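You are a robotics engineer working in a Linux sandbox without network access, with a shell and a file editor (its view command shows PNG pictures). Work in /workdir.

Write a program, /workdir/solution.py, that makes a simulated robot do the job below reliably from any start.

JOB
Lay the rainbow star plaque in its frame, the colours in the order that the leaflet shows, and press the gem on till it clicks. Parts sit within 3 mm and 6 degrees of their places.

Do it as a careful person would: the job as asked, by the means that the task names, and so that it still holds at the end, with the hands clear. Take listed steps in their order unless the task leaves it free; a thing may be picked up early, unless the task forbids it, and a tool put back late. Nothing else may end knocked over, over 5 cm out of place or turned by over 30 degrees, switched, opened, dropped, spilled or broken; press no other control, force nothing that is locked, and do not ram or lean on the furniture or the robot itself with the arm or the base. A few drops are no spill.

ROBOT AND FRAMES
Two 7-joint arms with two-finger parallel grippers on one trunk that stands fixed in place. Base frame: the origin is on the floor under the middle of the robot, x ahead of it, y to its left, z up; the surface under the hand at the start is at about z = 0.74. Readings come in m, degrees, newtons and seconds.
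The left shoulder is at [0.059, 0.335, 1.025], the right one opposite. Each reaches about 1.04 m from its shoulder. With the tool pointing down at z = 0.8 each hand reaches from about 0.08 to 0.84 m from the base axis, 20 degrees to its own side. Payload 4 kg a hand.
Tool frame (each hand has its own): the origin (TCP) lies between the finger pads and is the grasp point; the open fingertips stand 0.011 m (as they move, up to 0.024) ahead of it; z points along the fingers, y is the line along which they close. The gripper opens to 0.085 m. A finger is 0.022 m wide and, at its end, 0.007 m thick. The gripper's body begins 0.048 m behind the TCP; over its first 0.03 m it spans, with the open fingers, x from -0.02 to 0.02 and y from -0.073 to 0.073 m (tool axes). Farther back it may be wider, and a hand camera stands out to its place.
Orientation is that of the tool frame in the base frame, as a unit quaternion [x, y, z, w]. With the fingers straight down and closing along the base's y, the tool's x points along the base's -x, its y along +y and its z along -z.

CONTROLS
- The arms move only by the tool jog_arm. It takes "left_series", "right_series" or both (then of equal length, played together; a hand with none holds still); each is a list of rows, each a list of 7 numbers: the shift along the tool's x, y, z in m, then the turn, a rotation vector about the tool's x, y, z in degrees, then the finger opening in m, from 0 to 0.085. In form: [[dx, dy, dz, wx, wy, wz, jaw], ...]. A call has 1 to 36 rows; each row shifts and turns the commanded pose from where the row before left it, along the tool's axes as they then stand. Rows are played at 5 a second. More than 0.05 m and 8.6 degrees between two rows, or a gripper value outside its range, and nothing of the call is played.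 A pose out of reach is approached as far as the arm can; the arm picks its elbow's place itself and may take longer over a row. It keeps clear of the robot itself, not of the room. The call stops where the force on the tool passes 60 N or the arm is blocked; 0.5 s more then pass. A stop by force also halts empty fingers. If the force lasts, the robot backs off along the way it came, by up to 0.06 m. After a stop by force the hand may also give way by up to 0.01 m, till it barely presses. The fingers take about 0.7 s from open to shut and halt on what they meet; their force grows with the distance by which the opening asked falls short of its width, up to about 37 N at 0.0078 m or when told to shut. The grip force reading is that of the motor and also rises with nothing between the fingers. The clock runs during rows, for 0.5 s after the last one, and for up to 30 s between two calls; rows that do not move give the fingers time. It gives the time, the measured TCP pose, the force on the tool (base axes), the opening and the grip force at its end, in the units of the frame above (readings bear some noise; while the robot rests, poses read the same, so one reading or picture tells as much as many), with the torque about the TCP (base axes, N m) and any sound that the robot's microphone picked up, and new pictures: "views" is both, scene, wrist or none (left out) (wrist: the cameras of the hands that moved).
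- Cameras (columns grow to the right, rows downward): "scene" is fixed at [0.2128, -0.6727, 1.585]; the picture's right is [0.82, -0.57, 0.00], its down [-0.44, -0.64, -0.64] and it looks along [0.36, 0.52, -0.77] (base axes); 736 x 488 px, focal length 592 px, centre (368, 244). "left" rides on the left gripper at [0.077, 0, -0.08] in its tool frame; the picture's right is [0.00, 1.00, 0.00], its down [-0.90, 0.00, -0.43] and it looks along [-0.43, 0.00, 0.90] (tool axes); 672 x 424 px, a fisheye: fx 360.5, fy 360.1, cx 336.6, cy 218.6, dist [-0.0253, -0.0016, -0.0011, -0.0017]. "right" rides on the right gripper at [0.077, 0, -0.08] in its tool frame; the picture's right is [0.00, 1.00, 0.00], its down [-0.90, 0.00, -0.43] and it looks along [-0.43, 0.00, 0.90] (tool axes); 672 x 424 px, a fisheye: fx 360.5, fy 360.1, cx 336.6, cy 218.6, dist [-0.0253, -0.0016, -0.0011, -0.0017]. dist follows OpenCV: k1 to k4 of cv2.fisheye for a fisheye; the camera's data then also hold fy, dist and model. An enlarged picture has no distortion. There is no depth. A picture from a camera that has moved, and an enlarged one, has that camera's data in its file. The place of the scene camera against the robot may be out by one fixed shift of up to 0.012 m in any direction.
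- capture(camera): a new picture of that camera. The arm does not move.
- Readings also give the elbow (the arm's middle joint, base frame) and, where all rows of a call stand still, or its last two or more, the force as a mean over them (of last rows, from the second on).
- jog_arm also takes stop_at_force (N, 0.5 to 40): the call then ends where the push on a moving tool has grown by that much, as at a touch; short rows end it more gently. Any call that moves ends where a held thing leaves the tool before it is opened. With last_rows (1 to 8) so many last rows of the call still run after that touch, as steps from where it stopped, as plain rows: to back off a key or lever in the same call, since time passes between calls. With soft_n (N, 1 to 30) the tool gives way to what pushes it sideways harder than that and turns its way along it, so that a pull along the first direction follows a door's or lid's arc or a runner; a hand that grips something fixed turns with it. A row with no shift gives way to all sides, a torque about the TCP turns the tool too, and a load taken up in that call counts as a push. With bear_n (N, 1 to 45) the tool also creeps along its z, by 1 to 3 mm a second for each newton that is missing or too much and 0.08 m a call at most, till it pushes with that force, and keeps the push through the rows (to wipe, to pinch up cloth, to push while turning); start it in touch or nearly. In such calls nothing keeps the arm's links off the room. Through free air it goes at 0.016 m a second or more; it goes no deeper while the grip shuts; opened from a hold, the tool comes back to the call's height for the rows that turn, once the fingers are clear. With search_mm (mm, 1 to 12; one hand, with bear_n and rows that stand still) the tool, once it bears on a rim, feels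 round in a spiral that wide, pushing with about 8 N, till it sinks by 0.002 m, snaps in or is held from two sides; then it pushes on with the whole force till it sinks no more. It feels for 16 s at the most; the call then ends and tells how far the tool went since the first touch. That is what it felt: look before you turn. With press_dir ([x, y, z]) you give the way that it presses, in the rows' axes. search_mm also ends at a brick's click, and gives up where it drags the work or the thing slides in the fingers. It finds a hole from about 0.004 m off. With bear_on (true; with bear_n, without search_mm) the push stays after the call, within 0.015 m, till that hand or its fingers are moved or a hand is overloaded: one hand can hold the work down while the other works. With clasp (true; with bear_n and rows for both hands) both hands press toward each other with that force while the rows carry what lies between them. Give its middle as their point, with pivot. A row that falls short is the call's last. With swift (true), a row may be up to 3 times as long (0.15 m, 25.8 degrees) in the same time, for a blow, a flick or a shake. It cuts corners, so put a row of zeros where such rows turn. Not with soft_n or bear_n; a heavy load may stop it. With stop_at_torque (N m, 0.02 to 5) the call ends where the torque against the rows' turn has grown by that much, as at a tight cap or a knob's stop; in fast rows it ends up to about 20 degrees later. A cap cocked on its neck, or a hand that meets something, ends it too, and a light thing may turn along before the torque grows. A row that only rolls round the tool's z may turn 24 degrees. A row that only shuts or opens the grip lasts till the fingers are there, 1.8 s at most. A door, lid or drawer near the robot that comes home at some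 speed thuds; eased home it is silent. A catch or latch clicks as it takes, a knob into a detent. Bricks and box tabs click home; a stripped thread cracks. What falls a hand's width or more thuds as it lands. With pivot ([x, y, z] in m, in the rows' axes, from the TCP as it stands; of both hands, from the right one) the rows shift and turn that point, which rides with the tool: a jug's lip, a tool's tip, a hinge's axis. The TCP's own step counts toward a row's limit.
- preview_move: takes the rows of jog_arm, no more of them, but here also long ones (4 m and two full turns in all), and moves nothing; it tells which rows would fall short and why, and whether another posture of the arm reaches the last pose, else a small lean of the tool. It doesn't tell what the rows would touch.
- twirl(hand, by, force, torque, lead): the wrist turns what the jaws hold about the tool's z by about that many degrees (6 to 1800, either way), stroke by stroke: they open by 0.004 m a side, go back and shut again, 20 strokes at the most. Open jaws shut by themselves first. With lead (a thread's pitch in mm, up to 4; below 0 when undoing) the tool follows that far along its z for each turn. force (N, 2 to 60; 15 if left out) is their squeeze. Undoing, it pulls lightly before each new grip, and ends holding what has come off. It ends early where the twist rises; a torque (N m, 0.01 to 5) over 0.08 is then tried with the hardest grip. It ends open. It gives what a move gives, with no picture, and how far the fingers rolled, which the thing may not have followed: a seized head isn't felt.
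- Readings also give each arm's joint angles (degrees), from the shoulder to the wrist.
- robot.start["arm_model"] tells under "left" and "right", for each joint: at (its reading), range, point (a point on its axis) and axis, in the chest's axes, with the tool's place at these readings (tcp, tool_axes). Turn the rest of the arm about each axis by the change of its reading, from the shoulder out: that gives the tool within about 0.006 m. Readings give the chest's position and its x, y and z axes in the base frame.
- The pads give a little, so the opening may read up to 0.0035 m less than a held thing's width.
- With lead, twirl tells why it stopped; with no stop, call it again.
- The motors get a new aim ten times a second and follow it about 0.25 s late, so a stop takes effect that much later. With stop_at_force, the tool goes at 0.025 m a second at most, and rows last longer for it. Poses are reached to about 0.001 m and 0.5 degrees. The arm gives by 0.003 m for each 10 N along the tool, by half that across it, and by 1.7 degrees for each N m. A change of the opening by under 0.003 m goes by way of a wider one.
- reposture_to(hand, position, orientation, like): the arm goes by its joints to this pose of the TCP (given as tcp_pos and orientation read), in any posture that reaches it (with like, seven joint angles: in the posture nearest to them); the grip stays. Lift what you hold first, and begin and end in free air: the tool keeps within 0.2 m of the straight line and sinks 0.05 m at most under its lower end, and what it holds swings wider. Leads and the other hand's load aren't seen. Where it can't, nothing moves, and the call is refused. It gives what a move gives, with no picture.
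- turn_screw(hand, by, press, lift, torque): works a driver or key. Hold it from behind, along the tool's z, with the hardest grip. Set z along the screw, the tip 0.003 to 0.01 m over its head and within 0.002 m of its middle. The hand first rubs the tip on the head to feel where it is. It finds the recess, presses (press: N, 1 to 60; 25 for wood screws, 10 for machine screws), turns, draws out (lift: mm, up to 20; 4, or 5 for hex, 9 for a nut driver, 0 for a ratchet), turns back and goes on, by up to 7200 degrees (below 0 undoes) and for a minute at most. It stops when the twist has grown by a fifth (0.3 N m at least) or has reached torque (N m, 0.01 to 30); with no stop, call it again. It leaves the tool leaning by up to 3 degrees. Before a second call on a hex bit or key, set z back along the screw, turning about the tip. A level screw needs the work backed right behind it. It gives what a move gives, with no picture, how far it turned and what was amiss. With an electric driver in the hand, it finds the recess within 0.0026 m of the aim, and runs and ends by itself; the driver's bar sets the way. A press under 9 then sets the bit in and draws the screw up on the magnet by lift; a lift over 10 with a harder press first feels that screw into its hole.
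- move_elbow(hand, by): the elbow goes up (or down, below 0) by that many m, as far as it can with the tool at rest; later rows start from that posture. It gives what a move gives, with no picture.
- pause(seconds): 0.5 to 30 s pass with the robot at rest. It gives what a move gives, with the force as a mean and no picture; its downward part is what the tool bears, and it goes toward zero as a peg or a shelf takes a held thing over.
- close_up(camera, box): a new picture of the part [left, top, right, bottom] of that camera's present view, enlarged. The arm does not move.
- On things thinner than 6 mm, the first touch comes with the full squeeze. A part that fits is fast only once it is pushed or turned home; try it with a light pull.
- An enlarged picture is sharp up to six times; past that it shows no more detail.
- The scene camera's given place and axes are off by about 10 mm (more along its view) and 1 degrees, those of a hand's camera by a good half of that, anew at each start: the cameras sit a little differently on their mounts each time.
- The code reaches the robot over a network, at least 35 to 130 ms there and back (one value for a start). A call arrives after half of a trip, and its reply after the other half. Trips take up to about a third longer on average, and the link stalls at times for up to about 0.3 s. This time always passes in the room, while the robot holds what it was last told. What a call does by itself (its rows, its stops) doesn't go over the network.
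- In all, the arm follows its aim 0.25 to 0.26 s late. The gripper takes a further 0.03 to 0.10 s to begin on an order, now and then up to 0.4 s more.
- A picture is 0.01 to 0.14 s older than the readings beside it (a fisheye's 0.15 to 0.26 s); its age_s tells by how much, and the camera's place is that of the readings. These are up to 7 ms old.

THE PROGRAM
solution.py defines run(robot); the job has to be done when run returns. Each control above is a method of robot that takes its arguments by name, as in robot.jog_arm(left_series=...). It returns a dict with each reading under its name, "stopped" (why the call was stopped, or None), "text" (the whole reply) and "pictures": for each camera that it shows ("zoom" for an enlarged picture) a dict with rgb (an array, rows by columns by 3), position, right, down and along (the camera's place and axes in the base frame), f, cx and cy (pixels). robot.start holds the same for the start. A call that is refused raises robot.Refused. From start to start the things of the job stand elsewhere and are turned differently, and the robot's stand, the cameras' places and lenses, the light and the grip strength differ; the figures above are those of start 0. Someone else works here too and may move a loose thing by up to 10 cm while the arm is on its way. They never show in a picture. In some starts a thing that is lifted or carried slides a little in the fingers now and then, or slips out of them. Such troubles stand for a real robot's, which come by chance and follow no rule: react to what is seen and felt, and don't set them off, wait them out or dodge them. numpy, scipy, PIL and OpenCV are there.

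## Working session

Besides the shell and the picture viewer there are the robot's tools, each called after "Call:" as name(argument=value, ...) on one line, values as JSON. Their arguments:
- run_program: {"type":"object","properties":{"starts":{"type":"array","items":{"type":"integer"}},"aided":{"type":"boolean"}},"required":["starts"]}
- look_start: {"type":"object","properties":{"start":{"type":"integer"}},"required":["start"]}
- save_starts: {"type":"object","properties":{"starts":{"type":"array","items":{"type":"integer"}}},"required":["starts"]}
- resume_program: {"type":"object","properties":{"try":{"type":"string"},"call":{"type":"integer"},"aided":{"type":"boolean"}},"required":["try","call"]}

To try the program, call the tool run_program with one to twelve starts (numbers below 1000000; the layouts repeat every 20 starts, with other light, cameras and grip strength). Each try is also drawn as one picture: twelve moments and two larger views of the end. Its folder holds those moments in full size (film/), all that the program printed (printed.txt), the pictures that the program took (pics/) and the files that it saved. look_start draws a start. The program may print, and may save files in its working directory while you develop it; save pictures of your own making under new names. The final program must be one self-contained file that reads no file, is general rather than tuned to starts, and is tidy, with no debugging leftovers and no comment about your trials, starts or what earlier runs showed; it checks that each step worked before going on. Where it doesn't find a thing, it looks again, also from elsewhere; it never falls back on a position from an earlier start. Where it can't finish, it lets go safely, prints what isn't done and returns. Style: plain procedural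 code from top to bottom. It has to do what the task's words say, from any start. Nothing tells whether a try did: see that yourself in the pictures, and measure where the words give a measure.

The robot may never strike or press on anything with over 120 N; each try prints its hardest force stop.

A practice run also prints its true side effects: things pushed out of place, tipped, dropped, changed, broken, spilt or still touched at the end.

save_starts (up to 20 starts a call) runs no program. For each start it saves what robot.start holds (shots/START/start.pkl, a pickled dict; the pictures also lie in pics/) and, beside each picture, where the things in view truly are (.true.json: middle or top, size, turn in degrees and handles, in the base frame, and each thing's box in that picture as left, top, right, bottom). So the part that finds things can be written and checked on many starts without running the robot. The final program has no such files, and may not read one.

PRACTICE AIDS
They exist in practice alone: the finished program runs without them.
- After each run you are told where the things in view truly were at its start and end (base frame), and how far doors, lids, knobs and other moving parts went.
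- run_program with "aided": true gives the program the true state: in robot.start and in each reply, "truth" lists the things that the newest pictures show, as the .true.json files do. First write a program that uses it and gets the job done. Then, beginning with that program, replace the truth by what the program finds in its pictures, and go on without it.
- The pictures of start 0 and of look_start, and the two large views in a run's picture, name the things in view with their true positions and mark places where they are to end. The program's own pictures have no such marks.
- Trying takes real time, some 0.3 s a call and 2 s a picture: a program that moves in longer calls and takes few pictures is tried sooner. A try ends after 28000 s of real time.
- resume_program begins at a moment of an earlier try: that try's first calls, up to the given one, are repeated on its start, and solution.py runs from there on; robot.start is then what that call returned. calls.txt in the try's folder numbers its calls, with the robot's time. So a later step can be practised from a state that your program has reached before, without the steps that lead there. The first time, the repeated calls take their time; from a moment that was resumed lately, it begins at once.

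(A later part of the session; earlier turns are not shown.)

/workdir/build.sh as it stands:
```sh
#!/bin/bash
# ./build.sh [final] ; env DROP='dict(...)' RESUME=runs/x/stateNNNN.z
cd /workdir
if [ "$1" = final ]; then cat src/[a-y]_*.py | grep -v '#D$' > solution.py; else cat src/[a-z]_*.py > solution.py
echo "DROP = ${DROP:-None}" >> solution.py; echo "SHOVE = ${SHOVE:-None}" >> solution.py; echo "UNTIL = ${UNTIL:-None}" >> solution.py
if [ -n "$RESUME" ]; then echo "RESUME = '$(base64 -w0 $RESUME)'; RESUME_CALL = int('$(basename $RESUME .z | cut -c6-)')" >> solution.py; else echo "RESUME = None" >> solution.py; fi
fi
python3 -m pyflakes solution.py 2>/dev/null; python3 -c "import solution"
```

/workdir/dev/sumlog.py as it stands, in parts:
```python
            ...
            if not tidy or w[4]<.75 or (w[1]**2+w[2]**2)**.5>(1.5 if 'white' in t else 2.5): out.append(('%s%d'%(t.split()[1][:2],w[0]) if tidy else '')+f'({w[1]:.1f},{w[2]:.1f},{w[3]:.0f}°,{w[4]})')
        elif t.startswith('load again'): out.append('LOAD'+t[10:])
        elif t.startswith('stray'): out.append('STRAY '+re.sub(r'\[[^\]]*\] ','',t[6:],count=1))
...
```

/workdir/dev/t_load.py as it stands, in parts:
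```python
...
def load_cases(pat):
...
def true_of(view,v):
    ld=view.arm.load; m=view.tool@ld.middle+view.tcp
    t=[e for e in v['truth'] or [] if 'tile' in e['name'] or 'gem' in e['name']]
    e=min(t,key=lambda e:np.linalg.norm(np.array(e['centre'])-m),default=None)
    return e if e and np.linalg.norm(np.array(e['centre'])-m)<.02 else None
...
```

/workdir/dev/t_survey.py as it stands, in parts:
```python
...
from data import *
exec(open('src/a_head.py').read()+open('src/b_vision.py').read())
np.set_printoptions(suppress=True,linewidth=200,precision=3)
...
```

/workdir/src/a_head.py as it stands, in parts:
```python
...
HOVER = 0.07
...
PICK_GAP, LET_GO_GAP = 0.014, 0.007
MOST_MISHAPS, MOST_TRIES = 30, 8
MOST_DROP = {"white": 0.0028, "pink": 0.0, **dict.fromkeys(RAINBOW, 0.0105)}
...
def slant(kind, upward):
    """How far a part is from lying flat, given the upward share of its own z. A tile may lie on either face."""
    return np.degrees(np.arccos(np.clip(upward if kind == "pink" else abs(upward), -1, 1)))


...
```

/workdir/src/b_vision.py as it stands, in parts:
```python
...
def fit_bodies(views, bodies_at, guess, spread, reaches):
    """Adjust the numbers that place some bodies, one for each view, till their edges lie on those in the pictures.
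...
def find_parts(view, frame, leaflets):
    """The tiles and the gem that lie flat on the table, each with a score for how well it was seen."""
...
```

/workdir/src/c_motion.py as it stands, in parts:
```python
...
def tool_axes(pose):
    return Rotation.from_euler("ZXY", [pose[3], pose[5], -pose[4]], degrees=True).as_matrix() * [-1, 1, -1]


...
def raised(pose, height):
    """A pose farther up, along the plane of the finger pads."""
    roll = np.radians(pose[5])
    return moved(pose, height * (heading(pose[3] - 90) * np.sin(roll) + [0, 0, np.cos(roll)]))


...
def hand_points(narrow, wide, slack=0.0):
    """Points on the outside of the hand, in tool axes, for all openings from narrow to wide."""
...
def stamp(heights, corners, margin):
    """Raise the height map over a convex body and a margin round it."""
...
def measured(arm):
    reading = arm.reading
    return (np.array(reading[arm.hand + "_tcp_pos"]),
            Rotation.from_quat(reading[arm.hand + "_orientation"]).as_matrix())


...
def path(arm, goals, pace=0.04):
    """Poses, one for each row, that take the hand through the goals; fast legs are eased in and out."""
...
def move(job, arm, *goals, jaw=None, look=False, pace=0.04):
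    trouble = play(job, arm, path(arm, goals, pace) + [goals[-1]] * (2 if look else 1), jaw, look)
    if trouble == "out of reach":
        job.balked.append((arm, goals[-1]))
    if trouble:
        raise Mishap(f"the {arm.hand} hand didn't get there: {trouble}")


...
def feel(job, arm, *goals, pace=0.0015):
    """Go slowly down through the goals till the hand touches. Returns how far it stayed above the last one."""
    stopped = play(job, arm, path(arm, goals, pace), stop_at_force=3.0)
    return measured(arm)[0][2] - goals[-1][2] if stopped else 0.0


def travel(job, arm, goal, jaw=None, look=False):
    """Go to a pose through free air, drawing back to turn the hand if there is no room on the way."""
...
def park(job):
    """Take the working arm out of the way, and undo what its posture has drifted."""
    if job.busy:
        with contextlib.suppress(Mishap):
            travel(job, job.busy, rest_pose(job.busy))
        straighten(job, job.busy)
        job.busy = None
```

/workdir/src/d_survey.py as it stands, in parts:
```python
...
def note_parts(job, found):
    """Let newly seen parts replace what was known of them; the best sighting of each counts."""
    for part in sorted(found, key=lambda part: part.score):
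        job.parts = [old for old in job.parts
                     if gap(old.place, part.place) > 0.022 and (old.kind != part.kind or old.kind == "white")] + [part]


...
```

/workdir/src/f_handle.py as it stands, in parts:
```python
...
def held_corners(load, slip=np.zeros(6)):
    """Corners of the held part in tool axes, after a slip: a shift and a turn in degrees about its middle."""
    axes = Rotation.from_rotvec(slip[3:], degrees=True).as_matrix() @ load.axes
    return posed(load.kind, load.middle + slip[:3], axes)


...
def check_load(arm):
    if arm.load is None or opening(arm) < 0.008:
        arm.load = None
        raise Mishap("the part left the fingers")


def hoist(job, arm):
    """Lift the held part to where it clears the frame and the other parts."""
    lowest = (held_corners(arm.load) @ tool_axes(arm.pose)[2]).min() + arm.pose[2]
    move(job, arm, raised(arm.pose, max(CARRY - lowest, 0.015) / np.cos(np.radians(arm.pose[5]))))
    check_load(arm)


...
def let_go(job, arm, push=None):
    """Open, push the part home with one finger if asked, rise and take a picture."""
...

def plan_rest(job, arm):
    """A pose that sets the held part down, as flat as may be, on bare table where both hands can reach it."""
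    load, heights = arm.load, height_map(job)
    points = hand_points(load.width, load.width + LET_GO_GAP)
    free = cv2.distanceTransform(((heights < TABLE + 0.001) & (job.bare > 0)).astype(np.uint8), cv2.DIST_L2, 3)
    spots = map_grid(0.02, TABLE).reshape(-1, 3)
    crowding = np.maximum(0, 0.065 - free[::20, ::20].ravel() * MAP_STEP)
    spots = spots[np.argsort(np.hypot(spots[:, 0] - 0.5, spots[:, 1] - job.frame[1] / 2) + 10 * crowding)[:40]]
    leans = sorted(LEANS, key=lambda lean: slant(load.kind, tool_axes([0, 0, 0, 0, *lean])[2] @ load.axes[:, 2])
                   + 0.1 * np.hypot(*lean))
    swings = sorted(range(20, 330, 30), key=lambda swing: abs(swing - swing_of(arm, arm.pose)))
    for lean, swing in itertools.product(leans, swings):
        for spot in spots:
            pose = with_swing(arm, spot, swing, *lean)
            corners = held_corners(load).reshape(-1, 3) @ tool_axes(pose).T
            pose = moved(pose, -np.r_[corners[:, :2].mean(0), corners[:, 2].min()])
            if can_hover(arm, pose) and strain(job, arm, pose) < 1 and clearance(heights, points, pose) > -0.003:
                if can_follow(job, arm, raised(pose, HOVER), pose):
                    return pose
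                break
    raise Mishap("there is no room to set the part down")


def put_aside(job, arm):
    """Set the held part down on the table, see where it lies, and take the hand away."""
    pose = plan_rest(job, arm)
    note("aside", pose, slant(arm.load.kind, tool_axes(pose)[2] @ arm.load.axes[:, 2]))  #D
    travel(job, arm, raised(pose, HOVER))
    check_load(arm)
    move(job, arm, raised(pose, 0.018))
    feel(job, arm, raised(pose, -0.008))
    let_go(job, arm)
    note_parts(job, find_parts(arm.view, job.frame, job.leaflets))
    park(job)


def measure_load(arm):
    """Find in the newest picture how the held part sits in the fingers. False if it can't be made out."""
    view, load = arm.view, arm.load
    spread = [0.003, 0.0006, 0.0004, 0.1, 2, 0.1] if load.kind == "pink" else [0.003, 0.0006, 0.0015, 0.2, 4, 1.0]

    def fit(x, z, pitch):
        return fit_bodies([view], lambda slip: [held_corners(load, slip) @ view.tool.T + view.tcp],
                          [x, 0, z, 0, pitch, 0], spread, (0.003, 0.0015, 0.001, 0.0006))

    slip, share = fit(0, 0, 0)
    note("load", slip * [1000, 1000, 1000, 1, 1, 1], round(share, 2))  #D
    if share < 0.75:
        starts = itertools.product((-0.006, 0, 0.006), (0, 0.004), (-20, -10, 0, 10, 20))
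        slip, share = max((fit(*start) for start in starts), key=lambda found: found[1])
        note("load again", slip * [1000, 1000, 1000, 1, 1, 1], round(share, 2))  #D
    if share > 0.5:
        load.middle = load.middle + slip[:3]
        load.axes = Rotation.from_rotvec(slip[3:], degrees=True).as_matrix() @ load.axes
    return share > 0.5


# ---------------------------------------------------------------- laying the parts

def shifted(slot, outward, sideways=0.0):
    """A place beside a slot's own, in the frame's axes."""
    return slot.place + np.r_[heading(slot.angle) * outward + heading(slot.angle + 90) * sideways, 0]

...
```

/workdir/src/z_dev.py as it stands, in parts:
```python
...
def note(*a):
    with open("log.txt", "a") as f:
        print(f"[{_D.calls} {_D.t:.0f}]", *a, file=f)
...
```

```bash
cd /workdir && python3 - <<'EOF'
p='src/f_handle.py'; s=open(p).read()
a=s.index('def measure_load('); b=s.index('# ---------------------------------------------------------------- laying the parts')
s=s[:a]+'''def measure_load(arm):
    """Find in the newest picture how the held part sits in the fingers. False if it can't be made out."""
    view, load = arm.view, arm.load
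    firm = [0.001, 0.0006, 0.0002, 0.1, 0.15, 0.5]
    loose = [0.003, 0.0006, 0.0004, 0.1, 2, 0.1] if load.kind == "pink" else [0.003, 0.0006, 0.0015, 0.2, 4, 1.0]

    def fit(x, z, pitch, spread=loose, reach=0.003):
        return fit_bodies([view], lambda slip: [held_corners(load, slip) @ view.tool.T + view.tcp],
                          [x, 0, z, 0, pitch, 0], spread, (reach, 0.0015, 0.001, 0.0006))

    def merit(found):
        # Edges that lie close together can feign a slip, so a slip has to fit clearly better than none.
        return found[1] - 0.02 * min(abs(found[0][4]), 8) - 10 * abs(found[0][2])

    fits = [fit(0, 0, 0, firm, 0.001), fit(0, 0, 0)]
    if max(map(merit, fits)) < 0.75:
        fits += [fit(*start) for start in itertools.product((-0.006, 0, 0.006), (0, 0.004), (-20, -10, 0, 10, 20))]
    slip, share = max(fits, key=merit)
    note("load", slip * [1000, 1000, 1000, 1, 1, 1], round(share, 2), len(fits))  #D
    if share > 0.5:
        load.middle = load.middle + slip[:3]
        load.axes = Rotation.from_rotvec(slip[3:], degrees=True).as_matrix() @ load.axes
    return share > 0.5


'''+s[b:]

a=s.index('def plan_rest('); b=s.index('def measure_load(')
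blk=s[a:b]
blk=blk.replace('def plan_rest(job, arm):','def plan_rest(job, arm, taken):')
blk=blk.replace('''    points = hand_points(load.width, load.width + LET_GO_GAP)
''','''    for spot in taken:
        stamp(heights, spot, 0.04)
    points = hand_points(load.width, load.width + LET_GO_GAP)
''')
a2=blk.index('def put_aside(')
blk=blk[:a2]+'''def put_aside(job, arm):
    """Set the held part down on the table, see where it lies, and take the hand away."""
    taken = []
    while True:
        pose = plan_rest(job, arm, taken)
        note("aside", pose, slant(arm.load.kind, tool_axes(pose)[2] @ arm.load.axes[:, 2]))  #D
        travel(job, arm, raised(pose, HOVER))
        check_load(arm)
        move(job, arm, raised(pose, 0.026))
        if feel(job, arm, raised(pose, -0.008)) < 0.015 or len(taken) == 2:
            break
        # It touched too early, so something unseen lies there.
        taken.append(measured(arm)[0])
        check_load(arm)
        hoist(job, arm)
    let_go(job, arm)
    note_parts(job, find_parts(arm.view, job.frame, job.leaflets))
    park(job)


'''
s=s[:a]+blk+s[b:]
open(p,'w').write(s)
p='src/a_head.py'; s=open(p).read()
s=s.replace('MOST_MISHAPS, MOST_TRIES = 30, 8','MOST_MISHAPS, MOST_TRIES = 45, 12'); open(p,'w').write(s)
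EOF
./build.sh; sed -n '/^def plan_rest/,/^def measure_load/p' src/f_handle.py | head -30
cat > dev/t_load4.py <<'EOF'
import sys; sys.path.insert(0,'/workdir/dev')
from t_load import *
from multiprocessing import Pool
def one(c):
    d,n=c; view,v=load(d,n); ld=view.arm.load
    e=ld and true_of(view,v)
    if not e: return None
    got=[]; S.note=lambda *a:got.append(a)
    S.measure_load(view.arm); c=S.held_corners(ld)@view.tool.T+view.tcp; ax=view.tool@ld.axes; m=(c[0].mean(0)+c[-1].mean(0))/2
    return d[5:],n,ld.kind,e['tilt'],np.r_[S.slant('white',ax[2,2])-min(e['tilt'],180-e['tilt']),np.hypot(*(m-e['centre'])[:2])*1000,(m-e['centre'])[2]*1000,got[0][2],got[0][3]]
if __name__=='__main__':
    np.set_printoptions(suppress=True,precision=2)
    cs=[c for p in sys.argv[1:] for c in load_cases(p)]
    with Pool(2) as p: R=[r for r in p.map(one,cs) if r]
    for grp,sel in (('white',lambda k:k=='white'),('star',lambda k:k not in('white','pink')),('gem',lambda k:k=='pink')):
        A=np.array([r[4] for r in R if sel(r[2])])
        print(grp,len(A),'tilt',np.percentile(abs(A[:,0]),[50,90,100]),'xy',np.percentile(A[:,1],[50,90,100]),'z',np.percentile(A[:,2],[0,10,50,90,100]),'share',np.percentile(A[:,3],[0,10,50]),'multi',(A[:,4]>2).sum())
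    for r in R:
        if 1<r[3]<179 or abs(r[4][0])>3 or r[4][1]>1.8 or abs(r[4][2])>1.5: print(*r)
EOF
python3 dev/t_load4.py '027*' '024*' '016*' '018*'
```

```text
def plan_rest(job, arm, taken):
    """A pose that sets the held part down, as flat as may be, on bare table where both hands can reach it."""
    load, heights = arm.load, height_map(job)
    for spot in taken:
        stamp(heights, spot, 0.04)
    points = hand_points(load.width, load.width + LET_GO_GAP)
    free = cv2.distanceTransform(((heights < TABLE + 0.001) & (job.bare > 0)).astype(np.uint8), cv2.DIST_L2, 3)
    spots = map_grid(0.02, TABLE).reshape(-1, 3)
    crowding = np.maximum(0, 0.065 - free[::20, ::20].ravel() * MAP_STEP)
    spots = spots[np.argsort(np.hypot(spots[:, 0] - 0.5, spots[:, 1] - job.frame[1] / 2) + 10 * crowding)[:40]]
    leans = sorted(LEANS, key=lambda lean: slant(load.kind, tool_axes([0, 0, 0, 0, *lean])[2] @ load.axes[:, 2])
                   + 0.1 * np.hypot(*lean))
    swings = sorted(range(20, 330, 30), key=lambda swing: abs(swing - swing_of(arm, arm.pose)))
    for lean, swing in itertools.product(leans, swings):
        for spot in spots:
            pose = with_swing(arm, spot, swing, *lean)
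            corners = held_corners(load).reshape(-1, 3) @ tool_axes(pose).T
            pose = moved(pose, -np.r_[corners[:, :2].mean(0), corners[:, 2].min()])
            if can_hover(arm, pose) and strain(job, arm, pose) < 1 and clearance(heights, points, pose) > -0.003:
                if can_follow(job, arm, raised(pose, HOVER), pose):
                    return pose
                break
    raise Mishap("there is no room to set the part down")


def put_aside(job, arm):
    """Set the held part down on the table, see where it lies, and take the hand away."""
    taken = []
    while True:
        pose = plan_rest(job, arm, taken)
white 135 tilt [0.31 2.59 3.1 ] xy [0.84 1.32 2.12] z [-1.1  -0.29  0.26  0.82  1.76] share [0.78 0.9  0.95] multi 1
star 108 tilt [0.3  1.71 2.3 ] xy [0.76 1.3  1.85] z [-0.98 -0.35  0.11  0.75  2.1 ] share [0.85 0.93 0.97] multi 0
gem 19 tilt [0.27 0.88 2.12] xy [0.79 1.14 2.89] z [-2.8  -0.82 -0.39  0.27  0.83] share [0.76 0.79 0.83] multi 1
027_start109 69 yellow 0 [2.3  1.85 2.1  0.88 2.  ]
027_start112 55 pink 0 [ 0.14  2.89 -2.8   0.76 32.  ]
027_start113 40 orange 5 [-0.29  0.76  0.1   0.95  2.  ]
027_start119 48 yellow 3 [-0.28  1.12  0.28  0.97  2.  ]
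027_start48 38 white 0 [0.62 1.4  1.67 0.93 2.  ]
027_start48 87 white 0 [ 3.1   0.24 -0.52  0.96  2.  ]
027_start49 22 white 0 [1.88 1.66 1.53 0.95 2.  ]
027_start49 53 purple 0 [0.96 1.17 1.51 0.94 2.  ]
027_start69 22 white 0 [1.7  0.94 1.59 0.97 2.  ]
027_start69 28 white 0 [0.39 1.92 0.61 0.98 2.  ]
027_start69 31 white 0 [0.42 1.97 0.42 0.97 2.  ]
027_start69 34 white 0 [0.2  2.12 0.73 0.94 2.  ]
016_start14 54 yellow 2 [0.62 1.58 1.09 0.95 2.  ]
016_start19 45 white 0 [ 3.1   0.84 -0.25  0.99  2.  ]
016_start19 60 yellow 3 [-1.96  0.29  0.45  0.9   2.  ]
016_start8 19 white 4 [-0.44  0.41 -0.19  0.85 32.  ]
018_start17 27 white 0 [0.63 1.27 1.76 0.89 2.  ]
```

```bash
cd /workdir && python3 - <<'EOF'
p='src/f_handle.py'; s=open(p).read()
s=s.replace('''    view, load = arm.view, arm.load
    firm =''','''    view, load, gem = arm.view, arm.load, arm.load.kind == "pink"
    firm =''').replace('''0.1, 2, 0.1] if load.kind == "pink" else [''','''0.1, 2, 0.1] if gem else [''').replace("if max(map(merit, fits)) < 0.75:","if max(map(merit, fits)) < (0.65 if gem else 0.75):")
open(p,'w').write(s)
s=open('dev/sumlog.py').read()
s=s.replace("elif t.startswith('load again'): out.append('LOAD'+t[10:])","""elif t.startswith('load'):
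            w=[float(x) for x in re.findall(r'-?\\d+\\.?\\d*',t)]
            if len(w)>7 and (w[7]>2 or abs(w[2])>2 or abs(w[4])>4): out.append('LOAD(x%.1f z%.1f p%.0f %.2f)'%(w[0],w[2],w[4],w[6]))
        elif t.startswith('pin '): out.append('PIN')""")
open('dev/sumlog.py','w').write(s)
EOF
./build.sh; python3 dev/t_load4.py '027*' '024*' '016*' '018*' '021*' | grep -i "gem\|pink"; DROP='dict(p=0.35,radius=0.16,lean=20,seed=5)' ./build.sh
```

```text
gem 20 tilt [0.29 0.88 2.12] xy [0.79 1.13 1.5 ] z [-0.95 -0.78 -0.38  0.75  0.83] share [0.74 0.79 0.83] multi 0
```

Call:
run_program(starts=[48,109,44,46], aided=true)

```text
start 48: the program ran to its end; ended at 1202 s after 378 calls; force stops 0; side effects: none; picture: runs/028_start48/film.png
truly, at the start (base frame, m): plaque frame middle [0.694, 0.097, 0.759], turned -98.0 degrees; low diamond tile middle [0.444, 0.166, 0.746], turned -14.0 degrees; tall diamond tile middle [0.485, 0.264, 0.75], turned -86.0 degrees; low diamond tile middle [0.443, 0.062, 0.746], turned 99.0 degrees; tall diamond tile middle [0.565, -0.226, 0.75], turned -37.0 degrees; low diamond tile middle [0.59, 0.365, 0.746], turned -91.0 degrees; tall diamond tile middle [0.609, 0.26, 0.75], turned -145.0 degrees; low diamond tile middle [0.702, -0.098, 0.746], turned 97.0 degrees; tall diamond tile middle [0.858, -0.253, 0.75], turned 179.0 degrees; low diamond tile middle [0.389, -0.008, 0.746], turned 178.0 degrees; tall diamond tile middle [0.744, 0.334, 0.75], turned -115.0 degrees; low diamond tile middle [0.772, -0.176, 0.746], turned -68.0 degrees; tall diamond tile middle [0.555, -0.047, 0.75], turned -99.0 degrees; centre gem middle [0.515, 0.136, 0.748], turned -93.0 degrees; faceted bead middle [0.559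, 0.474, 0.76], turned -90.0 degrees; large bead middle [0.609, 0.474, 0.763], turned -90.0 degrees
truly, at the end (base frame, m): plaque frame middle [0.69, 0.097, 0.759], turned -97.0 degrees; low diamond tile middle [0.634, 0.074, 0.756], turned -67.0 degrees; tall diamond tile middle [0.726, 0.093, 0.76], turned 173.0 degrees; low diamond tile middle [0.682, 0.037, 0.756], turned 173.0 degrees; tall diamond tile middle [0.704, 0.064, 0.76], turned -67.0 degrees; low diamond tile middle [0.642, 0.134, 0.756], turned -127.0 degrees; tall diamond tile middle [0.668, 0.068, 0.76], turned -127.0 degrees; low diamond tile middle [0.745, 0.121, 0.756], turned 113.0 degrees; tall diamond tile middle [0.654, 0.102, 0.76], turned -7.0 degrees; low diamond tile middle [0.697, 0.157, 0.756], turned 173.0 degrees; tall diamond tile middle [0.676, 0.13, 0.76], turned -67.0 degrees; low diamond tile middle [0.738, 0.061, 0.756], turned -127.0 degrees; tall diamond tile middle [0.711, 0.126, 0.76], turned -128.0 degrees; centre gem middle [0.69, 0.097, 0.779], turned -93.0 degrees; thumb nut middle [0.534, -0.365, 0.745], turned -90.0 degrees; faceted bead middle [0.559, 0.474, 0.76], turned -90.0 degrees
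A step has to be begun again: the fingers didn't close on the part
A step has to be begun again: PROVOKED white
A step has to be begun again: the left hand didn't get there: stopped in row 13 (left hand): the held thing left the tool; the commanded pose is now the measured one
A step has to be begun again: PROVOKED white
A step has to be begun again: PROVOKED white
A step has to be begun again: the part left the fingers
A step has to be begun again: PROVOKED red
A step has to be begun again: the left hand didn't get there: stopped in row 13 (left hand): the held thing left the tool; the commanded pose is now the measured one
A step has to be begun again: PROVOKED yellow
A step has to be begun again: PROVOKED blue
Done: all twelve tiles lie in the frame and the gem has clicked on.

start 109: the program ran to its end; ended at 779 s after 253 calls; force stops 0; side effects: none; picture: runs/028_start109/film.png
truly, at the start (base frame, m): plaque frame middle [0.715, 0.05, 0.759], turned -67.0 degrees; low diamond tile middle [0.488, 0.145, 0.746], turned 172.0 degrees; tall diamond tile middle [0.618, 0.257, 0.75], turned -119.0 degrees; low diamond tile middle [0.718, 0.24, 0.746], turned -113.0 degrees; tall diamond tile middle [0.494, -0.008, 0.75], turned -40.0 degrees; low diamond tile middle [0.491, 0.214, 0.746], turned -4.0 degrees; tall diamond tile middle [0.887, 0.27, 0.75], turned 22.0 degrees; low diamond tile middle [0.521, -0.186, 0.746], turned -177.0 degrees; tall diamond tile middle [0.432, -0.118, 0.75], turned 169.0 degrees; low diamond tile middle [0.673, -0.204, 0.746], turned 10.0 degrees; tall diamond tile middle [0.804, 0.341, 0.75], turned -5.0 degrees; low diamond tile middle [0.505, -0.279, 0.746], turned 114.0 degrees; tall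 diamond tile middle [0.714, -0.111, 0.75], turned -10.0 degrees; centre gem middle [0.52, 0.065, 0.748], turned 20.0 degrees; thumb nut middle [0.584, -0.415, 0.745], turned -90.0 degrees; letter k block middle [0.684, -0.355, 0.753], turned -90.0 degrees
truly, at the end (base frame, m): plaque frame middle [0.693, 0.048, 0.759], turned -68.0 degrees; low diamond tile middle [0.753, 0.04, 0.756], turned -98.0 degrees; tall diamond tile middle [0.726, 0.062, 0.76], turned -158.0 degrees; low diamond tile middle [0.73, 0.096, 0.756], turned 142.0 degrees; tall diamond tile middle [0.721, 0.026, 0.76], turned -38.0 degrees; low diamond tile middle [0.656, 0.0, 0.756], turned -38.0 degrees; tall diamond tile middle [0.688, 0.012, 0.76], turned -98.0 degrees; low diamond tile middle [0.633, 0.056, 0.756], turned -98.0 degrees; tall diamond tile middle [0.659, 0.034, 0.76], turned -158.0 degrees; low diamond tile middle [0.716, -0.008, 0.756], turned 22.0 degrees; tall diamond tile middle [0.664, 0.07, 0.76], turned -38.0 degrees; low diamond tile middle [0.67, 0.104, 0.756], turned 22.0 degrees; tall diamond tile middle [0.698, 0.083, 0.76], turned 83.0 degrees; centre gem middle [0.693, 0.048, 0.779], turned 38.0 degrees; thumb nut middle [0.584, -0.415, 0.745], turned -90.0 degrees; faceted bead middle [0.609, 0.424, 0.76], turned -90.0 degrees
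A step has to be begun again: PROVOKED white
A step has to be begun again: PROVOKED white
A step has to be begun again: PROVOKED yellow
A step has to be begun again: the left hand didn't get there: stopped in row 11 (left hand): the held thing left the tool; the commanded pose is now the measured one
Done: all twelve tiles lie in the frame and the gem has clicked on.

start 44: the program ran to its end; ended at 901 s after 290 calls; force stops 0; side effects: none; picture: runs/028_start44/film.png
truly, at the start (base frame, m): plaque frame middle [0.622, -0.106, 0.759], turned -96.0 degrees; low diamond tile middle [0.444, 0.004, 0.746], turned -174.0 degrees; tall diamond tile middle [0.427, -0.107, 0.75], turned -57.0 degrees; low diamond tile middle [0.617, 0.045, 0.746], turned -90.0 degrees; tall diamond tile middle [0.692, -0.37, 0.75], turned 47.0 degrees; low diamond tile middle [0.56, 0.054, 0.746], turned 93.0 degrees; tall diamond tile middle [0.533, 0.165, 0.75], turned 12.0 degrees; low diamond tile middle [0.578, -0.27, 0.746], turned 72.0 degrees; tall diamond tile middle [0.492, -0.288, 0.75], turned 12.0 degrees; low diamond tile middle [0.656, -0.257, 0.746], turned 3.0 degrees; tall diamond tile middle [0.636, 0.207, 0.75], turned 11.0 degrees; low diamond tile middle [0.498, -0.362, 0.746], turned 162.0 degrees; tall diamond tile middle [0.331, -0.277, 0.75], turned 156.0 degrees; centre gem middle [0.374, -0.196, 0.748], turned 130.0 degrees; faceted bead middle [0.509, 0.324, 0.76], turned -90.0 degrees; letter k block middle [0.584, -0.455, 0.753], turned -90.0 degrees
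truly, at the end (base frame, m): plaque frame middle [0.619, -0.106, 0.759], turned -96.0 degrees; low diamond tile middle [0.57, -0.071, 0.756], turned 54.0 degrees; tall diamond tile middle [0.655, -0.109, 0.76], turned -6.0 degrees; low diamond tile middle [0.613, -0.166, 0.756], turned 174.0 degrees; tall diamond tile middle [0.634, -0.139, 0.76], turned -66.0 degrees; low diamond tile middle [0.674, -0.081, 0.756], turned 114.0 degrees; tall diamond tile middle [0.598, -0.135, 0.76], turned 54.0 degrees; low diamond tile middle [0.564, -0.131, 0.756], turned 114.0 degrees; tall diamond tile middle [0.583, -0.102, 0.76], turned -6.0 degrees; low diamond tile middle [0.668, -0.141, 0.756], turned 54.0 degrees; tall diamond tile middle [0.604, -0.073, 0.76], turned 114.0 degrees; low diamond tile middle [0.625, -0.046, 0.756], turned 174.0 degrees; tall diamond tile middle [0.64, -0.077, 0.76], turned 54.0 degrees; centre gem middle [0.619, -0.106, 0.779], turned 128.0 degrees; thumb nut middle [0.484, -0.515, 0.745], turned -90.0 degrees; letter k block middle [0.584, -0.455, 0.753], turned -90.0 degrees
A step has to be begun again: the fingers didn't close on the part
A step has to be begun again: PROVOKED white
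A step has to be begun again: PROVOKED white
A step has to be begun again: PROVOKED white
A step has to be begun again: PROVOKED white
A step has to be begun again: PROVOKED orange
A step has to be begun again: PROVOKED blue
A step has to be begun again: PROVOKED purple
Done: all twelve tiles lie in the frame and the gem has clicked on.

start 46: the program ran to its end; ended at 1196 s after 381 calls; force stops 0; side effects: none; picture: runs/028_start46/film.png
truly, at the start (base frame, m): plaque frame middle [0.614, -0.03, 0.759], turned -90.0 degrees; low diamond tile middle [0.505, 0.109, 0.746], turned -18.0 degrees; tall diamond tile middle [0.364, 0.149, 0.75], turned -107.0 degrees; low diamond tile middle [0.734, 0.292, 0.746], turned 81.0 degrees; tall diamond tile middle [0.53, -0.178, 0.75], turned -116.0 degrees; low diamond tile middle [0.468, 0.274, 0.746], turned 90.0 degrees; tall diamond tile middle [0.643, 0.131, 0.75], turned 89.0 degrees; low diamond tile middle [0.491, -0.041, 0.746], turned 79.0 degrees; tall diamond tile middle [0.787, -0.311, 0.75], turned -130.0 degrees; low diamond tile middle [0.379, -0.156, 0.746], turned 74.0 degrees; tall diamond tile middle [0.654, 0.243, 0.75], turned -68.0 degrees; low diamond tile middle [0.644, -0.313, 0.746], turned 26.0 degrees; tall diamond tile middle [0.525, -0.366, 0.75], turned -75.0 degrees; centre gem middle [0.401, -0.063, 0.748], turned 68.0 degrees; letter k block middle [0.584, -0.405, 0.753], turned -90.0 degrees; faceted bead middle [0.509, 0.374, 0.76], turned -90.0 degrees
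truly, at the end (base frame, m): plaque frame middle [0.615, -0.032, 0.759], turned -92.0 degrees; low diamond tile middle [0.667, -0.063, 0.756], turned -122.0 degrees; tall diamond tile middle [0.652, -0.033, 0.76], turned 178.0 degrees; low diamond tile middle [0.617, 0.029, 0.756], turned 178.0 degrees; tall diamond tile middle [0.633, -0.063, 0.76], turned -62.0 degrees; low diamond tile middle [0.564, -0.001, 0.756], turned 58.0 degrees; tall diamond tile middle [0.597, -0.063, 0.76], turned 59.0 degrees; low diamond tile middle [0.668, -0.003, 0.756], turned 118.0 degrees; tall diamond tile middle [0.58, -0.031, 0.76], turned -1.0 degrees; low diamond tile middle [0.614, -0.092, 0.756], turned -1.0 degrees; tall diamond tile middle [0.598, 0.0, 0.76], turned -62.0 degrees; low diamond tile middle [0.562, -0.061, 0.756], turned 118.0 degrees; tall diamond tile middle [0.634, -0.001, 0.76], turned -121.0 degrees; centre gem middle [0.615, -0.032, 0.779], turned 67.0 degrees; faceted bead middle [0.509, 0.374, 0.76], turned -90.0 degrees; round bead middle [0.509, 0.426, 0.76], turned -90.0 degrees
A step has to be begun again: the fingers didn't close on the part
A step has to be begun again: the white part isn't where it was
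A step has to be begun again: PROVOKED white
A step has to be begun again: PROVOKED red
A step has to be begun again: PROVOKED orange
A step has to be begun again: PROVOKED green
A step has to be begun again: PROVOKED blue
A step has to be begun again: the right hand didn't get there: stopped in row 14 (right hand): the held thing left the tool; the commanded pose is now the measured one
Done: all twelve tiles lie in the frame and the gem has clicked on.
```

```bash
cd /workdir && python3 dev/sumlog.py runs/028_start* | sed 's/(\([-0-9.]*\),\([-0-9.]*\),[^)]*)/(\1,\2)/g; s/TRUE [^l]*low[^y]*/T /; s/\[0\.[^]]*\]//g' | cut -c1-260; ./build.sh final; awk 'length>120' solution.py; grep -n 'note(\|_D\b\|#D\|\.q\b\|shove\|provoke\|open(' solution.py; wc -l solution.py; sed -n '/^def pin_pose/,/^def choose_part/p' solution.py
```

```text
runs/028_start109 [253 778] st wh (0.2,-0.1) PIN T0 wh (0.0,-0.0) wh (-0.5,-0.1) 
 !![79] PROVOKED white; T0 wh (0.1,0.4) wh (0.1,-0.3) 
 !![117] PROVOKED white; T0 wh (0.3,0.1) LOAD(x0.9 z3.1 p2 0.97) re (1.4,0.3) or (1.2,0.3) 
 !![166] PROVOKED yellow; T0 ye (1.4,0.1) gr (2.2,0.1) 
 !![205] the left  11 (left hand): the held thing left the tool; the co; T0 bl (1.3,-0.4) pu (1.3,0.0) T0 <snap> gem [ 0.214 -0.644 0.157] True
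Done: all twelve tiles lie in the frame and the gem has clicked on.
runs/028_start44 [290 900] st 
 !![28] the fingers didn't close on the part; T0 wh (-0.3,0.2) 
 !![54] PROVOKED white; T0 wh (-0.3,0.1) 
 !![79] PROVOKED white; T0 wh (0.4,0.4) wh (-0.3,0.2) 
 !![117] PROVOKED white; T0 wh (0.4,-0.3) 
 !![143] PROVOKED white; T0 wh (0.2,0.2) re (1.5,0.4) 
 !![181] PROVOKED orange; T0 or (1.1,0.0) ye (0.8,-0.2) gr (1.4,0.1) 
 !![232] PROVOKED blue; T0 bl (2.0,-0.2) 
 !![258] PROVOKED purple; T0 pu (1.6,-0.3) T0 <snap> gem  True
Done: all twelve tiles lie in the frame and the gem has clicked on.
runs/028_start46 [381 1195] s wh (-0.7,-0.6) 
 !![41] the fingers didn't close on the part; T0 wh (-0.5,0.2) 
 !![60] the white part isn't where it was; T0 wh30(-1.0,-1.2) wh (-0.4,0.0) wh (-0.1,-0.4) 
 !![100] PROVOKED white; T1 STRAY white [ 0.683 -0.013 0.769] -53 1 0.77 T yaw 127.0 tilt 0 lift(w0.034 t-6 r-1 c0.56) aside(t-4 r0 s1) T0 wh30(-1.2,-1.1) wh (0.5,-0.4) wh (-0.0,-0.4) 
 !![159] PROVOKED red; T1 STRAY red  11 1 0.93 TRUE tall  yaw -169.0 tilt 180 lift(w0.034 t0 r1 c0.28) aside(t0 r0 s0) T0 wh30(-1.2,-1.2) reX11 reX11 re (1.2,0.1) 
 !![210] PROVOKED orange; T0 STRAY orange  -11 90 0.78 TRUE tall  yaw -12.0 tilt 90 lift(w0.021 t-12 r0 c7.4) aside(t0 r-45 s45) or (1.3,0.1) yeX11 ye (1.9,0.0) 
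 !![282] PROVOKED green; T1 STRAY green [ 0.613 -0.006 0.771] -43 42 0.89 TRUE tall  yaw -43.0 tilt 43 lift(w0.034 t-12 r-14 c2.22) aside(t-48 r0 s4) T0 gr (0.7,0.9) 
 !![326] PROVOKED blue; T0 bl (1.9,0.4) 
 !![349] the right  14 (right hand): the held thing left the tool; the ; T0 pu (1.5,0.1) T0 gem [ 0.178 -0.168 4.897] False <snap> gem 10 [-0.222 -0.068 0.097] True
Done: all twelve tiles lie in the frame and the gem has clicked on.
runs/028_start48 [378 1201] s 
 !![25] the fingers didn't close on the part; T0 aside(t-24 r0 s0) wh (0.4,-0.3) 
 !![68] PROVOKED white; T0 aside(t-28 r0 s2) wh (-0.2,-0.2) 
 !![106] the left  13 (left hand): the held thing left the tool; the co; T1 STRAY white  -21 1 0.83 T yaw 159.0 tilt 180 lift(w0.034 t0 r-1 c1.27) aside(t0 r0 s1) T0 wh (0.4,-0.3) 
 !![149] PROVOKED white; T0 wh (0.2,0.3) wh (-0.3,0.1) 
 !![187] PROVOKED white; T0 wh-210(-1.0,0.1) T1 STRAY white  -32 1 0.78 T yaw 148.0 tilt 0 lift(w0.034 t0 r0 c0.45) aside(t0 r0 s1) 
 !![202] the part left the fingers; T1 STRAY white  54 2 0.81 T yaw -127.0 tilt 0 wh (0.5,-0.4) 
 !![230] PROVOKED red; T0 re (1.6,-0.2) 
 !![254] the left  13 (left hand): the held thing left the tool; the co; T0 or (2.1,0.2) 
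 !![278] PROVOKED yellow; T0 ye (1.2,0.1) aside(t24 r0 s0) grX11 gr (1.5,-0.0) 
 !![334] PROVOKED blue; T0 gr-180(2.7,-0.0) bl (0.8,-0.1) pu (0.7,0.5) T0 <snap> gem [-0.149 0.385 0.08 ] True
Done: all twelve tiles lie in the frame and the gem has clicked on.
1595 solution.py
def pin_pose(job, arm):
    """The pose, leaning back toward the shoulder, in which the fingers hold the frame's pin above the tiles."""
    level = max([TABLE + 0.018] + [corners[..., 2].max() for corners in seated_bodies(job, job.frame)])
    grip = SimpleNamespace(angle=0, tilt=20, shift=0.005, height=0.0055, width=PIN_WIDTH)
    return grip_pose(arm, grip, with_swing(arm, np.r_[job.frame[:2], level], 15), 0)


def slide_frame(job, shift):
    """Take the frame by its pin and slide it over the table."""
    arm = nearest_arm(job, job.frame)
    pose = pin_pose(job, arm)
    travel(job, arm, raised(pose, HOVER), jaw=0.06, look=True)
    if not track_frame(job, arm.view) or gap(pin_pose(job, arm), pose) > 0.01:
        raise Mishap("the frame isn't where it was")
    pose = pin_pose(job, arm)
    move(job, arm, raised(pose, 0.022), jaw=PIN_WIDTH + PICK_GAP)
    if feel(job, arm, pose) < 0.003:
        set_jaw(job, arm, 0.0)
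    if not 0.002 < opening(arm) < PIN_WIDTH + 0.003:
        raise Mishap("the fingers didn't close on the pin")
    start = measured(arm)[0]
    play(job, arm, path(arm, [moved(arm.pose, shift)], 0.003), stop_at_force=10.0)
    job.frame = job.frame + np.r_[(measured(arm)[0] - start)[:2], 0, 0]
    let_go(job, arm)


def too_far(job, slot):
    """Whether the frame stands so far out that a slot can't be reached with ease."""
    return gap(job.frame, (0, 0)) > FRAME_NEAR and not any(grip.cost + strain(job, arm, put) < 2
                                                           for arm, grip, put, _ in list_puts(job, slot))


def draw_frame_near(job):
    """Slide the frame a little toward the robot, along the line that keeps it clearest of the parts."""
    shifts = [heading(bearing(-job.frame) + aside) * FRAME_STEP for aside in (0, -20, 20, -40, 40)]
    slide_frame(job, max(shifts, key=lambda shift: min([0.14] + [gap(part.place, job.frame[:3] + shift)
                                                                 for part in job.parts])))
    tidy_frame(job)


def choose_part(job, kind):
```

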